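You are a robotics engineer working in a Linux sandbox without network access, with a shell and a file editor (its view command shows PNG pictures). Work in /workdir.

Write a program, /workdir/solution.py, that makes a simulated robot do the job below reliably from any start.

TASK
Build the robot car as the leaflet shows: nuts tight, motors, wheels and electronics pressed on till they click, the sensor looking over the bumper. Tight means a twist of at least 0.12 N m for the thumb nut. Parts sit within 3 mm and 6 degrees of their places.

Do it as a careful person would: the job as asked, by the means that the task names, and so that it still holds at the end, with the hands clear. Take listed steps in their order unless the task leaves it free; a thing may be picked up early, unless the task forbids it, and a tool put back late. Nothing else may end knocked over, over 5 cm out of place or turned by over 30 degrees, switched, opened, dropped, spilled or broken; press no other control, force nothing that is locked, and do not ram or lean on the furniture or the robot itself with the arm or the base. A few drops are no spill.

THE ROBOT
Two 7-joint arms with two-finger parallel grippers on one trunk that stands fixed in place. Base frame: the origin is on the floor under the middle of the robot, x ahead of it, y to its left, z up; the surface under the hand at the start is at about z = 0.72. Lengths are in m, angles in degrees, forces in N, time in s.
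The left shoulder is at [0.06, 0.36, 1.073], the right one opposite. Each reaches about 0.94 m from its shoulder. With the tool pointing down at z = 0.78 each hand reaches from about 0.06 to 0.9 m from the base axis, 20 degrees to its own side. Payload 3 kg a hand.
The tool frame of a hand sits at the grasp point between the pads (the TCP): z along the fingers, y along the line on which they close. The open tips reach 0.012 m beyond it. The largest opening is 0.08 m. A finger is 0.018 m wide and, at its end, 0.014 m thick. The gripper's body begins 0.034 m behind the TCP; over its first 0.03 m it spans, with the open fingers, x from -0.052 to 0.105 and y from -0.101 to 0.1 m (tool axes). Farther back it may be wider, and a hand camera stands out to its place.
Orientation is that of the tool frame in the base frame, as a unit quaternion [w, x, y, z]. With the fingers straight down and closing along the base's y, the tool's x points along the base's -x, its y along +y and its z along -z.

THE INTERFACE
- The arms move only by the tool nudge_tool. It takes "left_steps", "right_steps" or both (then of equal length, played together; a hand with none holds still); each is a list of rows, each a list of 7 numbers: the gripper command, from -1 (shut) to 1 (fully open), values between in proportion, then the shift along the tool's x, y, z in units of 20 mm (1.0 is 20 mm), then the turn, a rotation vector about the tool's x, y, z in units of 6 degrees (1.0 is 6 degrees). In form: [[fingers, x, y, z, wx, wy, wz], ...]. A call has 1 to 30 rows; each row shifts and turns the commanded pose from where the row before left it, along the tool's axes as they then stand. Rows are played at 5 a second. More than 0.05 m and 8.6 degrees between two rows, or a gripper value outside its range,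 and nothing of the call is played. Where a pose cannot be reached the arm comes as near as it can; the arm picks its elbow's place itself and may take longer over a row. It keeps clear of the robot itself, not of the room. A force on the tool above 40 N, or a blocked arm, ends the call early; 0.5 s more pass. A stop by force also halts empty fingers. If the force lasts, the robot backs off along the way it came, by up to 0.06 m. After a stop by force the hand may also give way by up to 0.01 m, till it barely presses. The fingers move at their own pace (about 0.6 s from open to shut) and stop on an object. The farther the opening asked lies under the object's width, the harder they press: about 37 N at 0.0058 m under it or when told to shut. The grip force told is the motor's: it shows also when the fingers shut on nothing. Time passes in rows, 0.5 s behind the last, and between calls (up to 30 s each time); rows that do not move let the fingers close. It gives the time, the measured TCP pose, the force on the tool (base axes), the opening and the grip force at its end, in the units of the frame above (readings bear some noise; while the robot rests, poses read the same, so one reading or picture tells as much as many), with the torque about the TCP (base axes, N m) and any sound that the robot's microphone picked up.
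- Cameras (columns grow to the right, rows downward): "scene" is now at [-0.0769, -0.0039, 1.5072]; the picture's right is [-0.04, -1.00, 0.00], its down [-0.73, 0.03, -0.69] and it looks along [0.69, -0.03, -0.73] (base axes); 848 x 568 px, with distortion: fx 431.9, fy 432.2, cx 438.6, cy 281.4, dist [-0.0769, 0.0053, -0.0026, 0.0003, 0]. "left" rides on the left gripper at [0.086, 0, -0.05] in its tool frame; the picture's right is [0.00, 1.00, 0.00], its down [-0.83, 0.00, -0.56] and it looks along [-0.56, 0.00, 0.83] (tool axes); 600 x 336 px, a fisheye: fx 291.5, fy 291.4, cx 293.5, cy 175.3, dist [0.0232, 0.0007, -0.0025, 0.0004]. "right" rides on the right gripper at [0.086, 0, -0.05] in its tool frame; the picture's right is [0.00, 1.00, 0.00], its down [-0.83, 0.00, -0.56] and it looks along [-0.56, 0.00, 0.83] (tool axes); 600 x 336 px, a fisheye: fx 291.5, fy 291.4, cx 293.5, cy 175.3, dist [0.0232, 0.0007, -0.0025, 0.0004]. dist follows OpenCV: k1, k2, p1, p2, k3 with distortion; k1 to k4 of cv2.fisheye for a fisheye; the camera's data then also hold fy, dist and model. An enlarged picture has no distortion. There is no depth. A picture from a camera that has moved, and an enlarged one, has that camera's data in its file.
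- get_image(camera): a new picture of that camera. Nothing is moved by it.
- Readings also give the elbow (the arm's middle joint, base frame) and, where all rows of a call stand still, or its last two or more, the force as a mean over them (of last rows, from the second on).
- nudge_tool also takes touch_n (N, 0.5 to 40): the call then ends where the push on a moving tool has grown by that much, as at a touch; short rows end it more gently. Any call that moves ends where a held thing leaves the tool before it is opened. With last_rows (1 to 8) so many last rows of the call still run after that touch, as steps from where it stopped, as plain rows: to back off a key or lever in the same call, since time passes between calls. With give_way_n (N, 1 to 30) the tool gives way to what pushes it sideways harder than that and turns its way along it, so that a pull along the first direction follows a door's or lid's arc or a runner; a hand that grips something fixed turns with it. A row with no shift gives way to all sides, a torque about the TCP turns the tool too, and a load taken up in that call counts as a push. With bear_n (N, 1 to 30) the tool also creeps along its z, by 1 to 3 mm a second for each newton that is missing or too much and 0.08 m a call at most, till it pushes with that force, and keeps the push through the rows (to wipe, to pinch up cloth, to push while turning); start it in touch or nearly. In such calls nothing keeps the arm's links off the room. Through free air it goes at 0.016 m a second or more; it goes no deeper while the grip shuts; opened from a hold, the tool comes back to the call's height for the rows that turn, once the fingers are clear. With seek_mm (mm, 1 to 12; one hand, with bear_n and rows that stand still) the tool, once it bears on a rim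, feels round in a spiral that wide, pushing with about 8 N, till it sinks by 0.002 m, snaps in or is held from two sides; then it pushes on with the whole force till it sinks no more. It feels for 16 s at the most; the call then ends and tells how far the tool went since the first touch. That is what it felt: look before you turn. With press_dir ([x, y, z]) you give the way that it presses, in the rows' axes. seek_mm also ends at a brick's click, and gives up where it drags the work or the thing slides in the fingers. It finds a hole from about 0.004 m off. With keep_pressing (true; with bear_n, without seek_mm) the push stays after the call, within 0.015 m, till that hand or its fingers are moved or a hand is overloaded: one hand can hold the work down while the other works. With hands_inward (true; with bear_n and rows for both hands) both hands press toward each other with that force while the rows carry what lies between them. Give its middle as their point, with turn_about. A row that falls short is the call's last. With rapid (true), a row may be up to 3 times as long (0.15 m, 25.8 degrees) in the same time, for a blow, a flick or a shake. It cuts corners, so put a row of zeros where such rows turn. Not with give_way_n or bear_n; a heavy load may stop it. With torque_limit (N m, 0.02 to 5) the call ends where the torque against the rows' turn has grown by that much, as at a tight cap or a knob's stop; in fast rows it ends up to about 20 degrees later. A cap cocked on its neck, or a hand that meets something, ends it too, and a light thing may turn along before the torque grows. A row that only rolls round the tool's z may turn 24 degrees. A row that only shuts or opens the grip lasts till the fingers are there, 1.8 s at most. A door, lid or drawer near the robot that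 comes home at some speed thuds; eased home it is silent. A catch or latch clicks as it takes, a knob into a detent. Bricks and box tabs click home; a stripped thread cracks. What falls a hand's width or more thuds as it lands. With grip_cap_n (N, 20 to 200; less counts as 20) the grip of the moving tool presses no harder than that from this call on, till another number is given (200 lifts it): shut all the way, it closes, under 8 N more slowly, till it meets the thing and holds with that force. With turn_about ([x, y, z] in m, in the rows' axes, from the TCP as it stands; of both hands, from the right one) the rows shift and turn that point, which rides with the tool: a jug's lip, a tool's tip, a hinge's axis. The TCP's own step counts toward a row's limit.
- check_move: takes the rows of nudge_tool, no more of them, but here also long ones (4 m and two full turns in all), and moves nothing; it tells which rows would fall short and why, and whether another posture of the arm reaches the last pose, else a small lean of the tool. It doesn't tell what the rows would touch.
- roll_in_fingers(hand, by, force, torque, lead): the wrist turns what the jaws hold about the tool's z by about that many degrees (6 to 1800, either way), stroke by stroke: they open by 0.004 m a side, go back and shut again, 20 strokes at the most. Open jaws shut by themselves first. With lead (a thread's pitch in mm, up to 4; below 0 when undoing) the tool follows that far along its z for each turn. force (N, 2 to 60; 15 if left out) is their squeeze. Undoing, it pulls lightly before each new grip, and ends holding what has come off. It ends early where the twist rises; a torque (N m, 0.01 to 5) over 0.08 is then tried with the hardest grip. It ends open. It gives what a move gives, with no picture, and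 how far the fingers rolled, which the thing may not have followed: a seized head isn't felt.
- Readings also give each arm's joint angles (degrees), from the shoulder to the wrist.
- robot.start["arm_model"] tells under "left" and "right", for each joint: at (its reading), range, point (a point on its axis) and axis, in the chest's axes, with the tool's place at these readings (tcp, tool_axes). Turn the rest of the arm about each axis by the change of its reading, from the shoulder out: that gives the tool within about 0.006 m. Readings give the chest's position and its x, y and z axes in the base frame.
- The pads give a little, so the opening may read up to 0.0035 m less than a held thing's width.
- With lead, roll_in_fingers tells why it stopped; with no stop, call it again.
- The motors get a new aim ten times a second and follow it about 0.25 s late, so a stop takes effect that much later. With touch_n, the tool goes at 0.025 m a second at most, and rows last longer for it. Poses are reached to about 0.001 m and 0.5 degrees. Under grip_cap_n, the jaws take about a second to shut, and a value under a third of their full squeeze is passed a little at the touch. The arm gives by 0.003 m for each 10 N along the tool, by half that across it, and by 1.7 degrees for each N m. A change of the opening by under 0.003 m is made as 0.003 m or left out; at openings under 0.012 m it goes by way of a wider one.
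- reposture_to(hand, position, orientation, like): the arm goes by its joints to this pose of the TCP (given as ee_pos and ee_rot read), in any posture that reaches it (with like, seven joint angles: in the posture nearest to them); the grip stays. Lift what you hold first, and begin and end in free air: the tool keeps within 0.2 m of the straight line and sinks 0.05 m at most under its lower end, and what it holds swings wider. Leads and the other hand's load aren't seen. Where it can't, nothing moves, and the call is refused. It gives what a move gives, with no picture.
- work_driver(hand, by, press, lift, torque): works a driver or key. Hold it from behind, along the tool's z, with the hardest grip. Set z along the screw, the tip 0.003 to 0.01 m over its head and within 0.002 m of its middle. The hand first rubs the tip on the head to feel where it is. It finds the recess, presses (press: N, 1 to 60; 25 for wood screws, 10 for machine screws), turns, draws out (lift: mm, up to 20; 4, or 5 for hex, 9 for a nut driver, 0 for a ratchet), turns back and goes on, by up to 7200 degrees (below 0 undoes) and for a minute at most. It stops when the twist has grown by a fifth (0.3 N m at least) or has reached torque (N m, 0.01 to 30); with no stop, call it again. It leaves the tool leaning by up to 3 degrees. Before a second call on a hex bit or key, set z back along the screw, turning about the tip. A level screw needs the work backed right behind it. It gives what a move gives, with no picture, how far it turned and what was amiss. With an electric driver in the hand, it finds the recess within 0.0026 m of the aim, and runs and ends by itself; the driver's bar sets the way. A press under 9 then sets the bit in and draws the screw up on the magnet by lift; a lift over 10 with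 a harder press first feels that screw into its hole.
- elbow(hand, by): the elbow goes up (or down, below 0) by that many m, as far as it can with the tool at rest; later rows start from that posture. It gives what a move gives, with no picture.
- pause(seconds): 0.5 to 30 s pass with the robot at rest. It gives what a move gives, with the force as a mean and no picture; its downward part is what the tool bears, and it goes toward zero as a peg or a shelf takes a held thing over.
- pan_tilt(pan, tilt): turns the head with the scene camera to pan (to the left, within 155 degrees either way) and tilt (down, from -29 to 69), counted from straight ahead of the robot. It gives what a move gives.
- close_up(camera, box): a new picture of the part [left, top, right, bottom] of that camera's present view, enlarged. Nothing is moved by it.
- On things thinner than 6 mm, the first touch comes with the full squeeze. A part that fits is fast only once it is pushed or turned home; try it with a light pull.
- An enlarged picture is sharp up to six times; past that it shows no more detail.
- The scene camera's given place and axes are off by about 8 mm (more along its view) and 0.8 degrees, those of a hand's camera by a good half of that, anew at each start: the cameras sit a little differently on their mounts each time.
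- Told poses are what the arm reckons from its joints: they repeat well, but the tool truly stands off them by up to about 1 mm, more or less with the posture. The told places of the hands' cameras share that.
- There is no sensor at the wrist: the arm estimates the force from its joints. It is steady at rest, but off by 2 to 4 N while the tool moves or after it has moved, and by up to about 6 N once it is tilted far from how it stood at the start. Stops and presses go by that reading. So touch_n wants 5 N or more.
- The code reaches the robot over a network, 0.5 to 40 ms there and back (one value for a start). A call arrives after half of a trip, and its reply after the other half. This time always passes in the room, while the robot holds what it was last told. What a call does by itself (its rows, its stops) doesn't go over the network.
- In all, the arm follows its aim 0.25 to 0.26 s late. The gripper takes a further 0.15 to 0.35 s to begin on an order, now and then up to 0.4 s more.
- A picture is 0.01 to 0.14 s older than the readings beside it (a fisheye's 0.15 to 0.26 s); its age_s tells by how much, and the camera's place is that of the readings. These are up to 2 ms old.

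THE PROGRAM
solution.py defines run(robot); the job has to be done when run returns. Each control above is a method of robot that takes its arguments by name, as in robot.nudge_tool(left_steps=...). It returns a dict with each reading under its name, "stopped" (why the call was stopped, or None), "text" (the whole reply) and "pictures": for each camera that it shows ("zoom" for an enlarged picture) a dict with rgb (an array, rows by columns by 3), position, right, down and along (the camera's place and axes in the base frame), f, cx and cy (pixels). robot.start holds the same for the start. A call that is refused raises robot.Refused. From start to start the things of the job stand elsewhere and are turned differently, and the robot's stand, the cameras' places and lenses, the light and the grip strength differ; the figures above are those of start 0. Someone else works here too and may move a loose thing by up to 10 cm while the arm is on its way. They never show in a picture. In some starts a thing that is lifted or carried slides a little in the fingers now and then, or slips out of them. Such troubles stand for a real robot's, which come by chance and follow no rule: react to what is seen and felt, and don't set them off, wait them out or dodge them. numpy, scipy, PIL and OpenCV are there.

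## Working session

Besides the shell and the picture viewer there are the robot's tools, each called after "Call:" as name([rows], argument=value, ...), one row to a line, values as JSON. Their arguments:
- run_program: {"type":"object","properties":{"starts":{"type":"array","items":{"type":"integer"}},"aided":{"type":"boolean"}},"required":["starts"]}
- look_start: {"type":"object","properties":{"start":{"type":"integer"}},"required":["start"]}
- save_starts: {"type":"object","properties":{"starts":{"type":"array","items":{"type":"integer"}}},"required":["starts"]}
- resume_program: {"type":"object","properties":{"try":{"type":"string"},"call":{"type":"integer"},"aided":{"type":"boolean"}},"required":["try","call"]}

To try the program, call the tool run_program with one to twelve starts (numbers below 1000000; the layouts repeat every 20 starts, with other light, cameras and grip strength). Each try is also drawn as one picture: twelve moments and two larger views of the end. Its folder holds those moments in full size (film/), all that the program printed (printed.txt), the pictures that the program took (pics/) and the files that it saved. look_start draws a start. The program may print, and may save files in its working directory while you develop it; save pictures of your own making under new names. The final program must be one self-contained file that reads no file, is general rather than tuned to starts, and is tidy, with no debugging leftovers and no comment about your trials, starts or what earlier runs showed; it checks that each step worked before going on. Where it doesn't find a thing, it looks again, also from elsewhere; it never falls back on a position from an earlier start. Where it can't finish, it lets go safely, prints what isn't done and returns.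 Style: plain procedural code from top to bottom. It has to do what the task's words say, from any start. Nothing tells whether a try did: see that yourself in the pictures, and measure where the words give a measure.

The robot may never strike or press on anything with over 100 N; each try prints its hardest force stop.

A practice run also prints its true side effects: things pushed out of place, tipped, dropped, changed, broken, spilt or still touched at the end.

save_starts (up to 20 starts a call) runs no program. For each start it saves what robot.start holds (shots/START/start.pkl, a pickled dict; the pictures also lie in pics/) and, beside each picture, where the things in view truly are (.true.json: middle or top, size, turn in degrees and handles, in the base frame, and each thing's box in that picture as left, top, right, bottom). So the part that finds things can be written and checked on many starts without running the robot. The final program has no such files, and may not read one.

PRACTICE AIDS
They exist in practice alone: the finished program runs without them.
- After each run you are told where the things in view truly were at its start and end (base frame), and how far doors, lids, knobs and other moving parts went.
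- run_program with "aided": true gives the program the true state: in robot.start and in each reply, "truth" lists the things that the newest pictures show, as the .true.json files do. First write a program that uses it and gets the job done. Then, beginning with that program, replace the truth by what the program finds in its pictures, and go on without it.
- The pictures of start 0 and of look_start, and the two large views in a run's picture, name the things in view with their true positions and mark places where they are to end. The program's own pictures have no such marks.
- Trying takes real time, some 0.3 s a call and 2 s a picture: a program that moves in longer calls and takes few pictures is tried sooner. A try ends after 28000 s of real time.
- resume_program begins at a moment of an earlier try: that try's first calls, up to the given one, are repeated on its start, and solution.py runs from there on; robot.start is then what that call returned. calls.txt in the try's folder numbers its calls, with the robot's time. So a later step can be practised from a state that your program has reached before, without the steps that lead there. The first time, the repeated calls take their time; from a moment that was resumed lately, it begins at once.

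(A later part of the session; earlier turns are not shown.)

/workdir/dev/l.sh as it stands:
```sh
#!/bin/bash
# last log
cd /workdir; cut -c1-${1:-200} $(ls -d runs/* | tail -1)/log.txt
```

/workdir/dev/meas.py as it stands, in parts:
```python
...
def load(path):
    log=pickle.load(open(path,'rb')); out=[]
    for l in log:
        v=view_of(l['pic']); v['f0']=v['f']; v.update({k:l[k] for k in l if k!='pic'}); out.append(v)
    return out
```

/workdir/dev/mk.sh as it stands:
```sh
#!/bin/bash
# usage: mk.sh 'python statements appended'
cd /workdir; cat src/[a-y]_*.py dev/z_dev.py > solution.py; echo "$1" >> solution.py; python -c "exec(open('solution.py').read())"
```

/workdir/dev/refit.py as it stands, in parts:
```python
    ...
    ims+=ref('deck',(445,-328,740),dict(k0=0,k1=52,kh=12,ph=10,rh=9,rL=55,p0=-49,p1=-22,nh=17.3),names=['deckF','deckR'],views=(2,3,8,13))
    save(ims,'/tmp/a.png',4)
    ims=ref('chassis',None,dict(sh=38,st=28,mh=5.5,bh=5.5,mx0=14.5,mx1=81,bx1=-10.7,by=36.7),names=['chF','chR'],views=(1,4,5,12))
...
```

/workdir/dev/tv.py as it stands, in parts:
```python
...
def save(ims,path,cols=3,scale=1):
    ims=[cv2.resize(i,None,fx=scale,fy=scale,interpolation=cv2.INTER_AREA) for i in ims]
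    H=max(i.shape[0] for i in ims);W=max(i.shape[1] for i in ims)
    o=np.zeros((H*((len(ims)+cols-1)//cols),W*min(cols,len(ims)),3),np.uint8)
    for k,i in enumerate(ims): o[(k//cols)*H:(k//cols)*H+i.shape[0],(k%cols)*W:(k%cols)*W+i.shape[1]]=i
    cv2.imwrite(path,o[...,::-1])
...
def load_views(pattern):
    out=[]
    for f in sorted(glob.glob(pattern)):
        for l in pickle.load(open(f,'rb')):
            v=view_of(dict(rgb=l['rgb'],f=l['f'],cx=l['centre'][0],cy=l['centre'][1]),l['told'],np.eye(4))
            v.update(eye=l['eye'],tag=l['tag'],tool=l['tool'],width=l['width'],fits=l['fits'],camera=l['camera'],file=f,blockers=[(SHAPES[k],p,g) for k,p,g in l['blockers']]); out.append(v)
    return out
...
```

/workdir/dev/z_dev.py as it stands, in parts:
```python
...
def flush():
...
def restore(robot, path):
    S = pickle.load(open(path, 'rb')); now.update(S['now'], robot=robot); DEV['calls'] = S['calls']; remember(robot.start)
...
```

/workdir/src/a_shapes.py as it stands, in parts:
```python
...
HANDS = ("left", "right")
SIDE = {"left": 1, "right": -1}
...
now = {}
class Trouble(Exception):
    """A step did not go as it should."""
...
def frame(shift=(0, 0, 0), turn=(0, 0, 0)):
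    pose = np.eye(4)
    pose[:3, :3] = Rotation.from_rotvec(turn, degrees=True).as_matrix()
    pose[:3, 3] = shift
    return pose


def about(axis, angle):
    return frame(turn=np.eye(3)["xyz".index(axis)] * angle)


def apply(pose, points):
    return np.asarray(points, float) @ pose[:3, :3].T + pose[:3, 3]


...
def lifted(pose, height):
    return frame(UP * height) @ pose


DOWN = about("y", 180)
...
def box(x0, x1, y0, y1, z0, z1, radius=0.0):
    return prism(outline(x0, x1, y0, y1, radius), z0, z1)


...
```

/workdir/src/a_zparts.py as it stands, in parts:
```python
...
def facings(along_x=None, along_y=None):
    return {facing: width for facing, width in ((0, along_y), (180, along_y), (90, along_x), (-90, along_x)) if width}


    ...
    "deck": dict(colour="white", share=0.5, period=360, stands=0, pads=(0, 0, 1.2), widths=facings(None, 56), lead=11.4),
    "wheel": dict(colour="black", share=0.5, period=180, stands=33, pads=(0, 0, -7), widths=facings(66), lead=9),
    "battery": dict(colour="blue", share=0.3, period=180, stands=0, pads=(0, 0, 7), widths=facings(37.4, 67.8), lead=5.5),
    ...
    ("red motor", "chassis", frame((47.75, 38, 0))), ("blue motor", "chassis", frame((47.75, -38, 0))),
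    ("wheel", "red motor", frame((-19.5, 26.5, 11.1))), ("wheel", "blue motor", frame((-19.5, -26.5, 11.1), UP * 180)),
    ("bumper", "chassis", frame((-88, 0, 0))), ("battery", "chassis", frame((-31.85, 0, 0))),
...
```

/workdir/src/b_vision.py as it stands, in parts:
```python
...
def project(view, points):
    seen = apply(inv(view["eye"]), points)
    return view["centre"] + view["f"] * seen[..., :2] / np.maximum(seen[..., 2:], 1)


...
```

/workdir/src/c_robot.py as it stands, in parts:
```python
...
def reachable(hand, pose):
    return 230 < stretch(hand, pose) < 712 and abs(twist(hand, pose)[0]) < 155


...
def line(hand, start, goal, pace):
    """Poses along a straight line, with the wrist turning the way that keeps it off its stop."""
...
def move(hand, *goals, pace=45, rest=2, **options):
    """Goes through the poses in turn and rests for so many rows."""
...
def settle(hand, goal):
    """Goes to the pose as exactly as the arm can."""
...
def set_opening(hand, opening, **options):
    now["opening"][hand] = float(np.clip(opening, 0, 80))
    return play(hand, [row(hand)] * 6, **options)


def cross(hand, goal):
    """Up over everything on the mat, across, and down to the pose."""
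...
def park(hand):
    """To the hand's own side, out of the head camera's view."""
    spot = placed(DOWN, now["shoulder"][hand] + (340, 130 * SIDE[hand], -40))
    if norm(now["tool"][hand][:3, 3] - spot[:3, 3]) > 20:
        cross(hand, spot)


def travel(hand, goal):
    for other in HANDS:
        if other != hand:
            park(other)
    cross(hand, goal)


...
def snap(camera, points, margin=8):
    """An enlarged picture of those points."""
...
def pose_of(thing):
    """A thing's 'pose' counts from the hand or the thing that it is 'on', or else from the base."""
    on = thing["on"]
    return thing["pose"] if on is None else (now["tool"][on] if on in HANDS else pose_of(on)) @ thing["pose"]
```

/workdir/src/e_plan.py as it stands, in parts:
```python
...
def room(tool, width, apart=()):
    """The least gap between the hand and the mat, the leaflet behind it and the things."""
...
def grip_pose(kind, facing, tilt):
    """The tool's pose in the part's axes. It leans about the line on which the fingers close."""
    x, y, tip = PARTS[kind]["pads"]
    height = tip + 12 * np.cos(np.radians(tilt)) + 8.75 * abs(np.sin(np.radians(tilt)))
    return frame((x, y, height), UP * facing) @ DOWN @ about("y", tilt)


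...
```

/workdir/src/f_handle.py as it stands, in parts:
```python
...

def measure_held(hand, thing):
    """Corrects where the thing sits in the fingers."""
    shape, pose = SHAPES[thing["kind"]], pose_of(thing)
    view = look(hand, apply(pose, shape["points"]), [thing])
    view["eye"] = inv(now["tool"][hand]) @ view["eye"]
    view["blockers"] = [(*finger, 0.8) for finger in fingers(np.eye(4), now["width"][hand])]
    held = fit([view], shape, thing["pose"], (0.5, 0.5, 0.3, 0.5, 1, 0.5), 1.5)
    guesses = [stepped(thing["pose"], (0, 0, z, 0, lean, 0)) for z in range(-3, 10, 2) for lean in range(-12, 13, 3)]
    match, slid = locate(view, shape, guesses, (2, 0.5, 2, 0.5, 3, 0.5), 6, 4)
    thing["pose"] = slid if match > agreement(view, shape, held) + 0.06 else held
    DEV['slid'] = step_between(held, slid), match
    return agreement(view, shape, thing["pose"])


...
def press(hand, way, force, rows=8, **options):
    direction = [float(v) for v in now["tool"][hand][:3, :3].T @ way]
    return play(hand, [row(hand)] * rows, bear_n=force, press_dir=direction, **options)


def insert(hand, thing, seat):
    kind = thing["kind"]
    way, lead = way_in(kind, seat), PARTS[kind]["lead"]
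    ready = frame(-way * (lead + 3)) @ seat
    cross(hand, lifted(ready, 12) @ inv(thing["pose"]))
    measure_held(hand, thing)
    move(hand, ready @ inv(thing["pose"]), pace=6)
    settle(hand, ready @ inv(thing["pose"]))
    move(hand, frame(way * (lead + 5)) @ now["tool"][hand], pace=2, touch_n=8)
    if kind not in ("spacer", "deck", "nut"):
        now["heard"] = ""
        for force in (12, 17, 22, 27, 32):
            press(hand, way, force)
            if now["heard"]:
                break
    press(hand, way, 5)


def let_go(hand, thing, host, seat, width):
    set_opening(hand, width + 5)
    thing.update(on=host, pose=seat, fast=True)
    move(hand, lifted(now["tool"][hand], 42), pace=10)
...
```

```bash
cd /workdir; dev/l.sh 150 | grep -v "'touch_n': 9" | sed 's/ M\[[^]]*\]//'
```

```text
  car [530.96 -59.54 768.41   0.     0.     0.05] 
  left mount [ 4.7  -0.44 -9.81 -0.12 -0.    0.05] 
  right mount [-0.53 -0.69 -2.55  0.16  0.02 -0.22] 
  scene mount [ 0.36 -5.29 12.03  0.42  0.12  0.18]
  parts deck [ -86 -268    0]; wheel [ 80 268   0]; wheel [  80 -268 -180]; battery [ -9 255   0]; board [ -29 -170    0]; shield [-129 -170    0]; bu
== state 0 at call 40 t=82.1
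  plan red motor right grip [ 0.1  0.  19.   0.  -0.  90. ] seat yaw 0 stretch 656 537
  measure chassis [ 0.18 -0.04  0.59 -0.13  0.05  0.04] [0.73, 0.69]
  measure red motor [-0.4   0.06  0.25 -0.14  0.19 -0.38] [0.74, 0.77]
  held red motor [ 0.08 -0.02  0.    0.12  0.92 -0.01] [0.67] w60.8 loose [0.01 0.01 0.1 ] 0.67
  held red motor [-0.15 -0.16 -0.07  0.01 -0.28  0.08] [0.68] w60.8 loose [-0.04  0.01 -0.09] 0.68
   #58 nudge {'touch_n': 8} [ 0.62  0.61  1.08  0.17  0.23 -0.08] F[-2.2 -1.4 10.8] w60.8 g27.2 stopped in row 8: touch
   #59 nudge {'bear_n': 12} [ 0.76  0.71  0.78  0.17  0.39 -0.07] F[-2.3 -0.4 10.9] w60.8 g27.2 
   #60 nudge {'bear_n': 17} [0.71 0.71 0.58 0.17 0.55 0.01] F[-4.1 -1.7 16.2] w60.8 g26.8 
   #61 nudge {'bear_n': 22} [ 0.62  0.6  -0.13 -0.15  0.23  0.01] F[-6.4 -3.4 21.6] w60.8 g26.5 heard: snap
   #62 nudge {'bear_n': 5} [ 0.54  0.63  0.27 -0.07  0.15 -0.08] F[-2.8  0.1  5.8] w60.8 g26.2 
  measure red motor [ 0.31  0.37  0.34 -0.66  0.09  0.13] [0.71, 0.72]
== state 1 at call 68 t=135.6
  plan blue motor right grip [ 0.1   0.   20.34 -7.85  7.85 89.75] seat yaw 0 stretch 496 516
  measure chassis [ 0.4   0.39  0.41  0.09  0.12 -0.05] [0.74, 0.64]
  measure blue motor [-0.37  0.42  0.   -0.04  0.37  0.3 ] [0.74, 0.7]
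  held blue motor [-0.13 -0.11 -0.38 -0.18  0.95  0.11] [0.64] w60.9 loose [ 0.07 -0.05  0.04] 0.63
  held blue motor [ 0.19  0.16 -0.08  0.01  0.03  0.04] [0.6] w60.9 loose [-0.05 -0.14 -1.11] 0.60
   #85 nudge {'touch_n': 8} [ 0.02  0.52  1.16 -0.06  0.38  0.13] F[-1.9 -1.1 10.4] w60.9 g21.2 stopped in row 8: touch
   #86 nudge {'bear_n': 12} [ 0.22  0.72  0.86 -0.06  0.38  0.13] F[-3.  -1.6 11. ] w60.9 g21.6 
   #87 nudge {'bear_n': 17} [ 0.23  0.89  0.66 -0.14  0.63  0.27] F[-4.5 -2.6 16.3] w60.9 g21.7 
   #88 nudge {'bear_n': 22} [ 0.27  0.77 -0.24 -0.22  0.23  0.3 ] F[-6.8 -4.6 20.4] w60.9 g21.8 heard: snap
   #89 nudge {'bear_n': 5} [ 0.26  0.64 -0.04 -0.3  -0.02  0.32] F[-2.1 -1.7  6. ] w60.9 g22.0 
  measure blue motor [ 0.41  0.82  0.4  -0.37  0.2   0.55] [0.74, 0.68]
== state 2 at call 95 t=175.4
  plan wheel left grip [  0.   0.   5.  -0.  -0. -90.] seat yaw 0 stretch 492 531
  measure red motor [0.35 0.72 0.78 0.11 0.32 0.33] [0.69, 0.67]
  measure wheel [-0.01 -0.76 -0.29  0.25  0.02  0.25] [0.77, 0.73]
  held wheel [-0.02  0.12 -0.33 -0.02  0.42 -0.06] [0.71] w64.7 loose [ 0.03 -0.02 -0.  ] 0.71
  held wheel [-0.05 -0.01 -0.14 -0.04 -0.08 -0.06] [0.67] w64.7 loose [ 0.02 -0.01 -0.01] 0.68
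   #113 nudge {'touch_n': 8} [ 0.45 -0.29 -0.63  0.09  0.02  0.31] F[-0.4  1.6  1.3] w64.7 g21.6 
   #114 nudge {'bear_n': 12} [ 0.53 -0.65 -0.93  0.49  0.27  0.23] F[-2.2 10.8  3. ] w64.7 g21.1 
   #115 nudge {'bear_n': 17} [ 0.52 -0.94 -0.93  0.57  0.35  0.39] F[-3.3 16.4  3.4] w64.7 g20.9 
   #116 nudge {'bear_n': 22} [ 0.02 -1.74 -0.73  0.66  0.43  0.39] F[-5.7 21.4  4.6] w64.7 g21.3 heard: snap
   #117 nudge {'bear_n': 5} [ 0.05 -1.65 -0.83  0.49  0.1   0.07] F[-0.4  5.9 -0.1] w64.6 g21.5 
  measure wheel [-0.57 -0.06  0.81  0.25 -0.    0.6 ] [0.71, 0.7]
== state 3 at call 123 t=222.0
  plan wheel right grip [  0.   0.   5.  -0.  -0. -90.] seat yaw -180 stretch 472 471
  measure blue motor [-0.24  0.45  0.4  -0.73  0.28  0.94] [0.69, 0.62]
  measure wheel [ 0.27  0.04  0.26 -0.08 -0.05 -0.2 ] [0.79, 0.67]
  held wheel [-0.29 -0.12  0.12  0.02  0.47  0.01] [0.67] w64.7 loose [-0.04  0.04  0.06] 0.68
  held wheel [-0.06 -0.13  0.09  0.    0.11  0.1 ] [0.64] w64.7 loose [-0.02  0.02  0.02] 0.64
   #142 nudge {'touch_n': 8} [-0.11 -0.48  0.19 -0.23  0.02 -0.12] F[-1.3 -7.6  2.6] w64.7 g21.6 stopped in row 9: touch
   #143 nudge {'bear_n': 12} [ 0.28 -0.29 -0.11 -0.31  0.1  -0.29] F[ -1.7 -11.1   3.3] w64.7 g21.2 
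   #144 nudge {'bear_n': 17} [ 0.09 -0.09 -0.11 -0.39  0.01 -0.45] F[ -2.9 -16.5   3.8] w64.7 g21.9 
   #145 nudge {'bear_n': 22} [ 0.28  0.91 -0.11 -0.4   0.18 -0.45] F[ -4.  -20.7   5. ] w64.7 g20.8 heard: snap
   #146 nudge {'bear_n': 5} [ 0.29  0.81 -0.01 -0.39  0.02 -0.29] F[-0.2 -6.5  0.7] w64.7 g21.3 
  measure wheel [0.45 0.75 0.68 0.46 0.04 0.74] [0.75, 0.55]
== state 4 at call 152 t=269.0
  plan bumper left grip [  0.    0.   14.5  -0.   -0.  -90. ] seat yaw 0 stretch 305 487
  measure chassis [0.31 0.03 0.53 0.27 0.01 0.34] [0.72, 0.62]
  measure bumper [ 0.08 -0.34 -0.12 -0.09 -0.14 -0.12] [0.79, 0.72]
  held bumper [-0.52  0.13  0.04 -0.5  -0.12  0.07] [0.71] w12.3 loose [-0.15  0.11 -0.05] 0.71
  held bumper [-0.1   0.07 -0.   -0.12  0.01 -0.04] [0.6] w12.3 loose [-0.04 -0.   -0.06] 0.61
   #170 nudge {'touch_n': 8} [ 0.13 -0.7  -0.64 -0.39  0.1  -0.02] F[ 0.4 -0.2  2.2] w12.3 g21.9 
   #171 nudge {'bear_n': 12} [ 0.29 -0.82 -1.03 -0.47 -0.14 -0.02] F[ 0.3 -0.2 10.9] w12.3 g22.0 
   #172 nudge {'bear_n': 17} [ 0.36 -1.   -1.53 -0.38 -0.39  0.06] F[-1.5  1.5 16.2] w12.3 g21.8 
   #173 nudge {'bear_n': 22} [-0.22 -1.52 -2.93 -0.46 -0.47  0.07] F[-4.4  4.  21.2] w12.4 g22.2 
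   #174 nudge {'bear_n': 27} [-0.48 -1.42 -4.13 -0.46 -0.63  0.06] F[-7.2  7.1 26.4] w12.6 g22.4 
ert
    try: return _insert(hand, thing, seat, *a, **k)
                ~~~~~~~^^^^^^^^^^^^^^^^^^^^^^^^^^^^
  File "solution.py", line 972, in insert
    press(hand, way, force)
    ~~~~~^^^^^^^^^^^^^^^^^^
  File "solution.py", line 957, in press
    return play(hand, [row(hand)] * rows, bear_n=force, press_dir=direction, **options)
  File "solution.py", line 549, in play
    reply = call("nudge_tool", **{hand + "_steps": rows[first:first + 30]}, **options)
  File "solution.py", line 1047, in call
    r = remember(getattr(now['robot'], control)(**a)); DEV['calls'] += 1; DEV['t'] = r.get('t', DEV.get('t'))
                 ~~~~~~~~~~~~~~~~~~~~~~~~~~~~~~^^^^^
           ~~~~~~~~~~~~^^
Refused: 32 is not a number from 1 to 30
```

```bash
cd /workdir; cat > /tmp/x.py <<'E'
def run(robot):
    restore(robot,"/workdir/runs/015_start8/state_0.pkl"); h='right'; C=now['car']
    g=C@frame((-20,0,12.8))@DOWN
    now['opening'][h]=80.; travel(h,lifted(g,40)); move(h,g,pace=10); settle(h,g); set_opening(h,60)
    move(h,lifted(g,30),pace=5); move(h,lifted(g,200),frame((0,-250,200))@g@about('y',0),pace=15)
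    snap('scene',apply(C,box(-110,110,-70,70,-28,0)))
    h='left'
    for p in (frame((-40,0,110))@DOWN,frame((0,20,70),(0,0,-90))@DOWN):
        cross(h,C@p); snap(h,apply(C,box(-100,100,-60,60,-28,0)))
    flush()
E
dev/mk.sh "$(cat /tmp/x.py)"
```

```text
(no output)
```

Call:
resume_program(try="015_start8", call=40)

```text
start 8: the program ran to its end; ended at 108 s after 11 calls; force stops 0; side effects: rv chassis is still touched; picture: runs/016_start8/film.png
truly, at the start (base frame, m): battery pack middle [0.522, 0.195, 0.749], turned -90.0 degrees; bumper bar middle [0.377, 0.165, 0.747], turned -90.0 degrees; upper deck middle [0.445, -0.328, 0.749], turned -90.0 degrees; deck spacer middle [0.522, 0.115, 0.753], turned -90.0 degrees; deck spacer middle [0.492, 0.07, 0.753], turned -90.0 degrees; deck spacer middle [0.462, 0.115, 0.753], turned -90.0 degrees; deck spacer middle [0.432, 0.07, 0.753], turned -90.0 degrees; red banded motor middle [0.612, 0.125, 0.751], turned -90.0 degrees; car wheel middle [0.611, 0.208, 0.773], turned -180.0 degrees; blue banded motor middle [0.612, -0.245, 0.751], turned -90.0 degrees; car wheel middle [0.611, -0.328, 0.773], turned 0.0 degrees; thumb nut middle [0.385, 0.018, 0.745], turned -90.0 degrees; thumb nut middle [0.385, -0.034, 0.745], turned -90.0 degrees; thumb nut middle [0.385, -0.086, 0.745], turned -90.0 degrees; thumb nut middle [0.385, -0.138, 0.745], turned -90.0 degrees; control board middle [0.502, -0.23, 0.752], turned -90.0 degrees
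truly, at the end (base frame, m): battery pack middle [0.522, 0.195, 0.749], turned -90.0 degrees; bumper bar middle [0.377, 0.165, 0.747], turned -90.0 degrees; upper deck middle [0.445, -0.328, 0.749], turned -90.0 degrees; deck spacer middle [0.522, 0.115, 0.753], turned -90.0 degrees; deck spacer middle [0.492, 0.07, 0.753], turned -90.0 degrees; deck spacer middle [0.462, 0.115, 0.753], turned -90.0 degrees; deck spacer middle [0.432, 0.07, 0.753], turned -90.0 degrees; red banded motor middle [0.612, 0.125, 0.751], turned -90.0 degrees; car wheel middle [0.611, 0.208, 0.773], turned -180.0 degrees; blue banded motor middle [0.612, -0.245, 0.751], turned -90.0 degrees; car wheel middle [0.611, -0.328, 0.773], turned 0.0 degrees; thumb nut middle [0.385, 0.018, 0.745], turned -90.0 degrees; thumb nut middle [0.385, -0.034, 0.745], turned -90.0 degrees; thumb nut middle [0.385, -0.086, 0.745], turned -90.0 degrees; thumb nut middle [0.385, -0.138, 0.745], turned -90.0 degrees; control board middle [0.502, -0.23, 0.752], turned -90.0 degrees
```

```bash
cd /workdir; cat > /tmp/t12.py <<'E'
exec(open('/workdir/dev/tv.py').read())
C=pickle.load(open('runs/015_start8/state_0.pkl','rb'))['now']['car']; ims=[]
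for v in load_views('runs/016_start8/ov/views*.pkl'):
    X,Y=np.meshgrid(np.arange(110,-110,-.4),np.arange(80,-80,-.4),indexing='ij')
    pix=project(v,apply(C,np.dstack([X,Y,X*0-3.5]).reshape(-1,3))).reshape(*X.shape,2).astype(np.float32)
    im=cv2.remap(v['rgb'],pix,None,cv2.INTER_CUBIC)
    for x in range(-100,101,20): cv2.line(im,(0,int((110-x)/.4)),(399,int((110-x)/.4)),(255,0,0),1); cv2.putText(im,str(x),(0,int((110-x)/.4)),0,.4,(255,255,0))
    for y in range(-60,61,20): cv2.line(im,(int((80-y)/.4),0),(int((80-y)/.4),549),(255,0,0),1)
    ims.append(im)
save(ims,'/tmp/a.png',3)
E
python /tmp/t12.py
```

```text
(no output)
```

View /tmp/a.png

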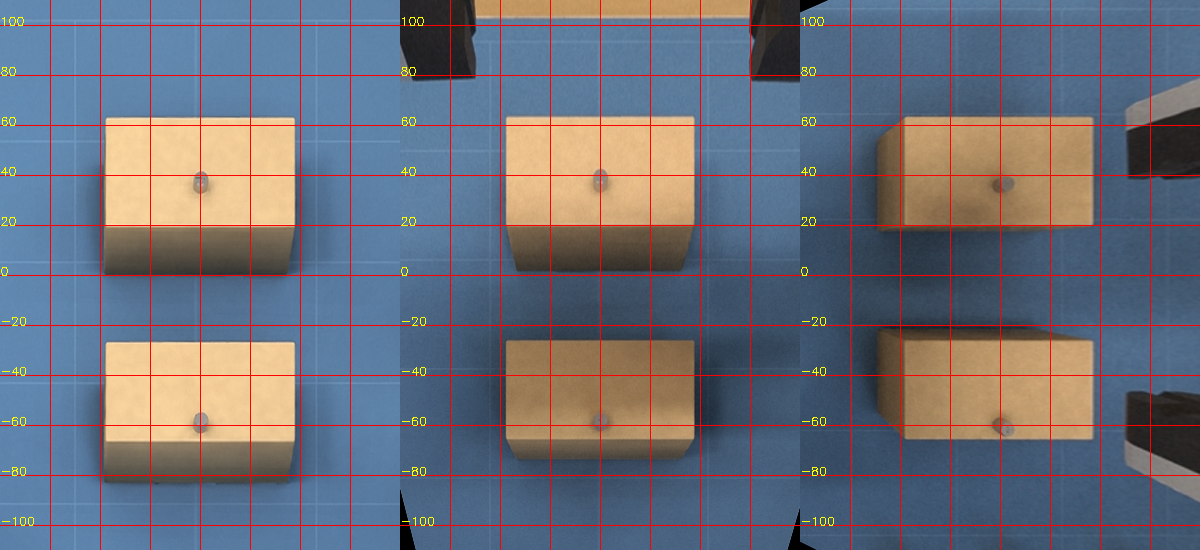

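```bash
cd /workdir; python - <<'E'
p='/workdir/src/f_handle.py'; s=open(p).read()
s=s.replace('''def insert(hand, thing, seat):''','''def steady(hand):
    """Takes the car by the wheel on that hand's side, leaning away from the other hand, so that it cannot tip."""
    wheel = max((thing for thing in now["things"] if thing["kind"] == "wheel" and thing.get("fast")),
                key=lambda thing: SIDE[hand] * pose_of(thing)[1, 3])
    grips = [pose_of(wheel) @ grip_pose("wheel", -90, tilt) for tilt in (-30, -20, -10)]
    goal = next((grip for grip in grips if reachable(hand, grip) and room(grip, 76, [wheel]) > 0.8), None)
    if goal is None:
        raise Trouble(f"the {hand} hand cannot hold the car")
    now["opening"][hand] = 76
    cross(hand, lifted(goal, 45))
    if move(hand, goal, pace=10, touch_n=9)["stopped"] or not settle(hand, goal):
        raise Trouble(f"the {hand} hand met something beside the wheel")
    set_opening(hand, 58)


def insert(hand, thing, seat):''')
s=s.replace('''    measure_held(hand, thing)
    move(hand, ready''','''    helper = HANDS[hand == "left"]
    if kind == "bumper":
        steady(helper)
    measure_held(hand, thing)
    move(hand, ready''')
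s=s.replace('(12, 17, 22, 27, 32)','(14, 18, 22, 26, 30)')
s=s.replace('''    press(hand, way, 5)
''','''    press(hand, way, 5)
    if kind == "bumper":
        set_opening(helper, 76)
        move(helper, lifted(now["tool"][helper], 45), pace=10)
        park(helper)
''')
open(p,'w').write(s)
p='/workdir/src/a_zparts.py'; s=open(p).read()
s=s.replace('26.5, 11.1','25.6, 11.1').replace('widths=facings(66), lead=9','widths=facings(66), lead=10')
open(p,'w').write(s)
E
dev/mk.sh 'RESUME="/workdir/runs/015_start8/state_4.pkl"; FIRST=4; LAST=11; LEAFLET_FOOT=185'; cat > dev/l.sh <<'E'
#!/bin/bash
cd /workdir; grep -v "'touch_n': 9.*g0" ${2:-$(ls -d runs/* | tail -1)}/log.txt | sed 's/ M\[[^]]*\]//; s/  */ /g; s/\[ /[/g; s/ \]/]/g; s/nudge //' | cut -c1-${1:-150}
E
```

```text
(no output)
```

Call:
resume_program(try="015_start8", call=152)

```text
start 8: the program ran to its end; ended at 582 s after 190 calls; force stops 0; side effects: none; picture: runs/017_start8/film.png
truly, at the start (base frame, m): battery pack middle [0.522, 0.195, 0.749], turned -90.0 degrees; bumper bar middle [0.377, 0.165, 0.747], turned -90.0 degrees; upper deck middle [0.445, -0.328, 0.749], turned -90.0 degrees; deck spacer middle [0.522, 0.115, 0.753], turned -90.0 degrees; deck spacer middle [0.492, 0.07, 0.753], turned -90.0 degrees; deck spacer middle [0.462, 0.115, 0.753], turned -90.0 degrees; deck spacer middle [0.432, 0.07, 0.753], turned -90.0 degrees; red banded motor middle [0.612, 0.125, 0.751], turned -90.0 degrees; car wheel middle [0.611, 0.208, 0.773], turned -180.0 degrees; blue banded motor middle [0.612, -0.245, 0.751], turned -90.0 degrees; car wheel middle [0.611, -0.328, 0.773], turned 0.0 degrees; thumb nut middle [0.385, 0.018, 0.745], turned -90.0 degrees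; thumb nut middle [0.385, -0.034, 0.745], turned -90.0 degrees; thumb nut middle [0.385, -0.086, 0.745], turned -90.0 degrees; thumb nut middle [0.385, -0.138, 0.745], turned -90.0 degrees; control board middle [0.502, -0.23, 0.752], turned -90.0 degrees
truly, at the end (base frame, m): battery pack middle [0.501, -0.06, 0.777], turned -90.0 degrees; bumper bar middle [0.443, -0.061, 0.775], turned -89.0 degrees; upper deck middle [0.537, -0.06, 0.803], turned -90.0 degrees; deck spacer middle [0.61, -0.078, 0.781], turned -101.0 degrees; deck spacer middle [0.609, -0.04, 0.781], turned -86.0 degrees; deck spacer middle [0.466, -0.079, 0.781], turned -176.0 degrees; deck spacer middle [0.465, -0.041, 0.781], turned -12.0 degrees; red banded motor middle [0.579, -0.021, 0.779], turned -89.0 degrees; car wheel middle [0.559, 0.005, 0.779], turned -180.0 degrees; blue banded motor middle [0.579, -0.097, 0.779], turned -89.0 degrees; car wheel middle [0.56, -0.124, 0.779], turned 2.0 degrees; thumb nut middle [0.385, 0.018, 0.745], turned -90.0 degrees; thumb nut middle [0.385, -0.034, 0.745], turned -90.0 degrees; thumb nut middle [0.385, -0.086, 0.745], turned -90.0 degrees; thumb nut middle [0.385, -0.138, 0.745], turned -90.0 degrees; control board middle [0.502, -0.23, 0.752], turned -90.0 degrees
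```

```bash
cd /workdir; dev/l.sh
```

```text
== state 4 at call 152 t=None
 plan bumper left grip [0. 0. 14.5 -0. -0. -90.] seat yaw 0 stretch 305 487
 measure chassis [0.39 0.16 0.38 0.31 0.03 0.33] [0.73, 0.64]
 measure bumper [0.02 -0.24 0.53 0.3 -0.2 -0.16] [0.8, 0.74]
 held bumper [-0.43 0.07 0.52 0.3 -0.53 -0.06] [0.72] w12.3 loose [-0.3 0.23 -0.17] 0.72
 held bumper [-0.27 -0.15 0.03 0.13 -0.04 0.13] [0.6] w12.3 loose [-0.06 0.04 -0.05] 0.60
 #174 {'touch_n': 8} [0.25 -1. -0.6 -0.42 0.07 -0.13] F[-0.7 -0.3 5.6] w12.3 g22.2 
 #175 {'bear_n': 14} [0.37 -1.08 -0.8 -0.34 -0.01 -0.13] F[-3.1 1.9 13.] w12.3 g21.5 
 #176 {'bear_n': 18} [0.5 -1.2 -0.9 -0.42 -0.09 -0.13] F[-4.5 3.4 17.6] w12.3 g21.9 
 #177 {'bear_n': 22} [0.49 -1.35 -1. -0.26 -0.09 -0.13] F[-5.5 4.5 21.4] w12.3 g22.4 
 #178 {'bear_n': 26} [0.39 -1.75 -1. -0.26 -0.09 -0.13] F[-6.8 5.8 26.] w12.3 g21.6 
 #179 {'bear_n': 30} [0.44 -1.85 -1.4 -0.26 -0.25 -0.13] F[-7.6 6.2 29.4] w12.3 g22.2 
 #180 {'bear_n': 5} [0.23 -0.53 -0.8 -0.18 0.15 -0.13] F[-1.4 -0.1 6.8] w12.3 g21.7 
 measure bumper [0.79 -0.15 0.11 0.17 -0.05 0.22] [0.81, 0.76]
== state 5 at call 189 t=339.4
 plan battery left grip [0. 0. 19. -0. -0. -90.] seat yaw 0 stretch 416 525
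 measure chassis [1.64 0.19 0.27 0.18 -0.1 0.06] [0.57, 0.43]
 measure battery [0.72 -0.02 -0.22 -0.18 0.07 0.21] [0.75, 0.73]
 held battery [0.18 0.14 0.16 0.05 -0.03 -0.09] [0.67] w36.3 loose [-0.04 0.03 -0.01] 0.67
 held battery [0.25 -0.04 -0.15 0.2 0.13 0.09] [0.7] w36.3 loose [0.08 -0.06 0.03] 0.71
 #206 {'touch_n': 8} [-0.31 0.17 -0.27 -0.17 -0.05 0.31] F[-0.2 1.1 3.7] w36.3 g24.2 
 #207 {'bear_n': 14} [0.16 -0.25 -0.37 -0.25 0.03 0.31] F[-2.3 2. 12.2] w36.3 g24.2 
 #208 {'bear_n': 18} [0.66 -0.35 -0.17 -0.25 0.03 0.06] F[-3.8 3. 17.1] w36.3 g24.4 
 #209 {'bear_n': 22} [0.69 -0.43 -0.17 -0.17 -0.05 0.23] F[-3.2 3.8 20.8] w36.3 g24.3 
 #210 {'bear_n': 26} [0.79 -0.58 -0.27 -0.33 -0.05 0.23] F[-4.2 5.2 25.] w36.3 g24.3 
 #211 {'bear_n': 30} [0.84 -0.68 -0.37 -0.33 -0.22 0.31] F[-5.6 6.7 29.1] w36.3 g24.0 
 #212 {'bear_n': 5} [0.59 0.02 -0.37 -0.33 -0.05 0.31] F[0.1 0.2 6.4] w36.3 g24.2 
 measure battery [2.06 -0.44 -0.21 -0.24 0.18 0.19] [0.81, 0.77]
== state 6 at call 218 t=384.6
 plan spacer left grip [0. 0. 24. -0. -0. -75.] seat yaw 0 stretch 444 596
 measure chassis [0.84 0.08 0.19 -0.12 0. 0.15] [0.64, 0.57]
 measure spacer [0.19 0.12 0.63 -0.13 0.01 -4.] [0.67, 0.72]
 held spacer [-0.74 0.02 -0.16 0.25 -0.65 -0.] [0.43] w11.8 loose [-0.51 0.58 1.57] 0.45
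 held spacer [-0.22 0.11 -0.03 -0.02 0.08 -0.] [0.56] w11.8 loose [-0.41 0.5 1.4] 0.56
 #235 {'touch_n': 8} [0.48 -0.33 -0.17 0.07 -0.03 0.09] F[-1.7 -0.8 4.8] w11.8 g19.0 
 #236 {'bear_n': 5} [0.48 -0.23 -0.17 0.07 -0.03 0.09] F[-1.4 -1.1 5.1] w11.8 g19.3 
 measure spacer [0.87 2.14 4. -0.16 -0.18 4.] [0.65, 0.42]
== state 7 at call 242 t=420.4
 plan spacer left grip [0. 0. 24. -0. -0. -75.] seat yaw -15 stretch 447 619
 measure chassis [0.83 0.18 0.58 0.01 0.2 0.18] [0.7, 0.61]
 measure spacer [0.16 -0.26 0.29 -0.04 0.08 -4.] [0.67, 0.73]
 held spacer [-0.67 0.2 -0.57 -0.24 -0.84 -0.01] [0.49] w11.8 loose [-0.34 0.46 1.66] 0.50
 held spacer [-0.15 -0.24 0.22 0.02 1.36 0.] [0.58] w11.8 loose [-0.2 0.2 0.28] 0.56
 #259 {'touch_n': 8} [0.5 -0.46 -0.47 0.04 -0.18 -0.22] F[-0.8 -0.7 3.9] w11.8 g21.5 
 #260 {'bear_n': 5} [0.46 -0.53 -0.57 0.12 -0.09 -0.22] F[-1. -0.4 5.1] w11.8 g22.4 
 measure spacer [1.19 0.82 1.03 -0.31 -0.1 4.] [0.67, 0.56]
== state 8 at call 266 t=457.0
 plan spacer left grip [0. 0. 24. -0. -0. -90.] seat yaw 75 stretch 397 487
 measure chassis [3.79 0.16 0.25 0.61 0.32 0.27] [0.51, 0.4]
 measure spacer [0.14 -0.18 0.59 -0.22 0.01 4.] [0.63, 0.7]
 held spacer [-0.5 0.23 0.49 -0.31 0.48 -0.02] [0.51] w11.8 loose [-0.52 0.48 0.58] 0.52
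 held spacer [-4.94 -0.35 5.4 -0.08 6.37 -0.05] [0.45] w11.8 loose [-4.73 5.17 6.08] 0.45
 #284 {'touch_n': 8} [0.26 -0.61 31.23 0.13 0.09 0.03] F[-0.5 -0.5 0.3] w11.8 g22.1 stopped in row 7: touch
 #285 {'bear_n': 5} [0.66 -0.94 31.07 -0.12 -0.11 0.02] F[-1.5 0.3 4.9] w11.8 g22.3 
 measure spacer [0.42 -0.54 0.05 0.06 0.02 0.] [0.71, 0.38]
== state 9 at call 291 t=494.2
 plan spacer left grip [0. 0. 24. -0. -0. -75.] seat yaw -90 stretch 396 514
 measure chassis [0.54 -0.01 -0.16 -0.03 -0.05 0.38] [0.69, 0.72]
 measure spacer [-0.01 -0.21 1.45 -0.4 0.19 -4.] [0.65, 0.71]
 held spacer [-0.48 0.01 0.6 -0.17 0.65 0.] [0.61] w11.8 loose [0.17 1.4 15.89] 0.64
 held spacer [-0.19 0.25 0.31 0.07 0.27 -0.01] [0.73] w11.8 loose [-0.31 0.27 0.21] 0.74
 #309 {'touch_n': 8} [-0.18 -0.56 -0.06 -0.08 0. -0.02] F[-1.2 -0.3 5.5] w11.8 g22.0 
 #310 {'bear_n': 5} [-0.18 -0.56 -0.06 -0.08 0. -0.02] F[-1. -0.5 4.9] w11.8 g21.8 
 measure spacer [0.99 -0.82 0.59 -0.09 -0.39 0.] [0.66, 0.44]
== state 10 at call 316 t=537.0
 plan deck right grip [0. 0. 13.2 0. -0. 0.] seat yaw 0 stretch 319 479
 measure chassis [-0.39 -0.38 0.25 0.02 -0.41 0.43] [0.59, 0.39]
 measure deck [0.38 -0.22 0.44 -0.07 0.01 0.11] [0.68, 0.66]
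 held deck [0.59 -0.08 -0.34 -0.38 -0.12 0.13] [0.6] w55.5 loose [1.38 -0.16 0.05] 0.37
 held deck [0.07 -0. -0.02 -0.14 0.05 -0.06] [0.62] w55.5 loose [-0. -0.02 -0.01] 0.62
 #335 {'touch_n': 8} [0.85 0.51 0.46 0.16 0.2 0.25] F[-1.6 -1.5 8.5] w55.5 g26.4 
 #336 {'bear_n': 5} [0.78 0.41 0.56 0.16 0.08 0.14] F[-0.6 0.1 5.] w55.5 g26.4 
 measure deck [-4.16 -0.06 0.79 0.05 0.02 0.53] [0.47, 0.39]
== state 11 at call 342 t=582.0
```

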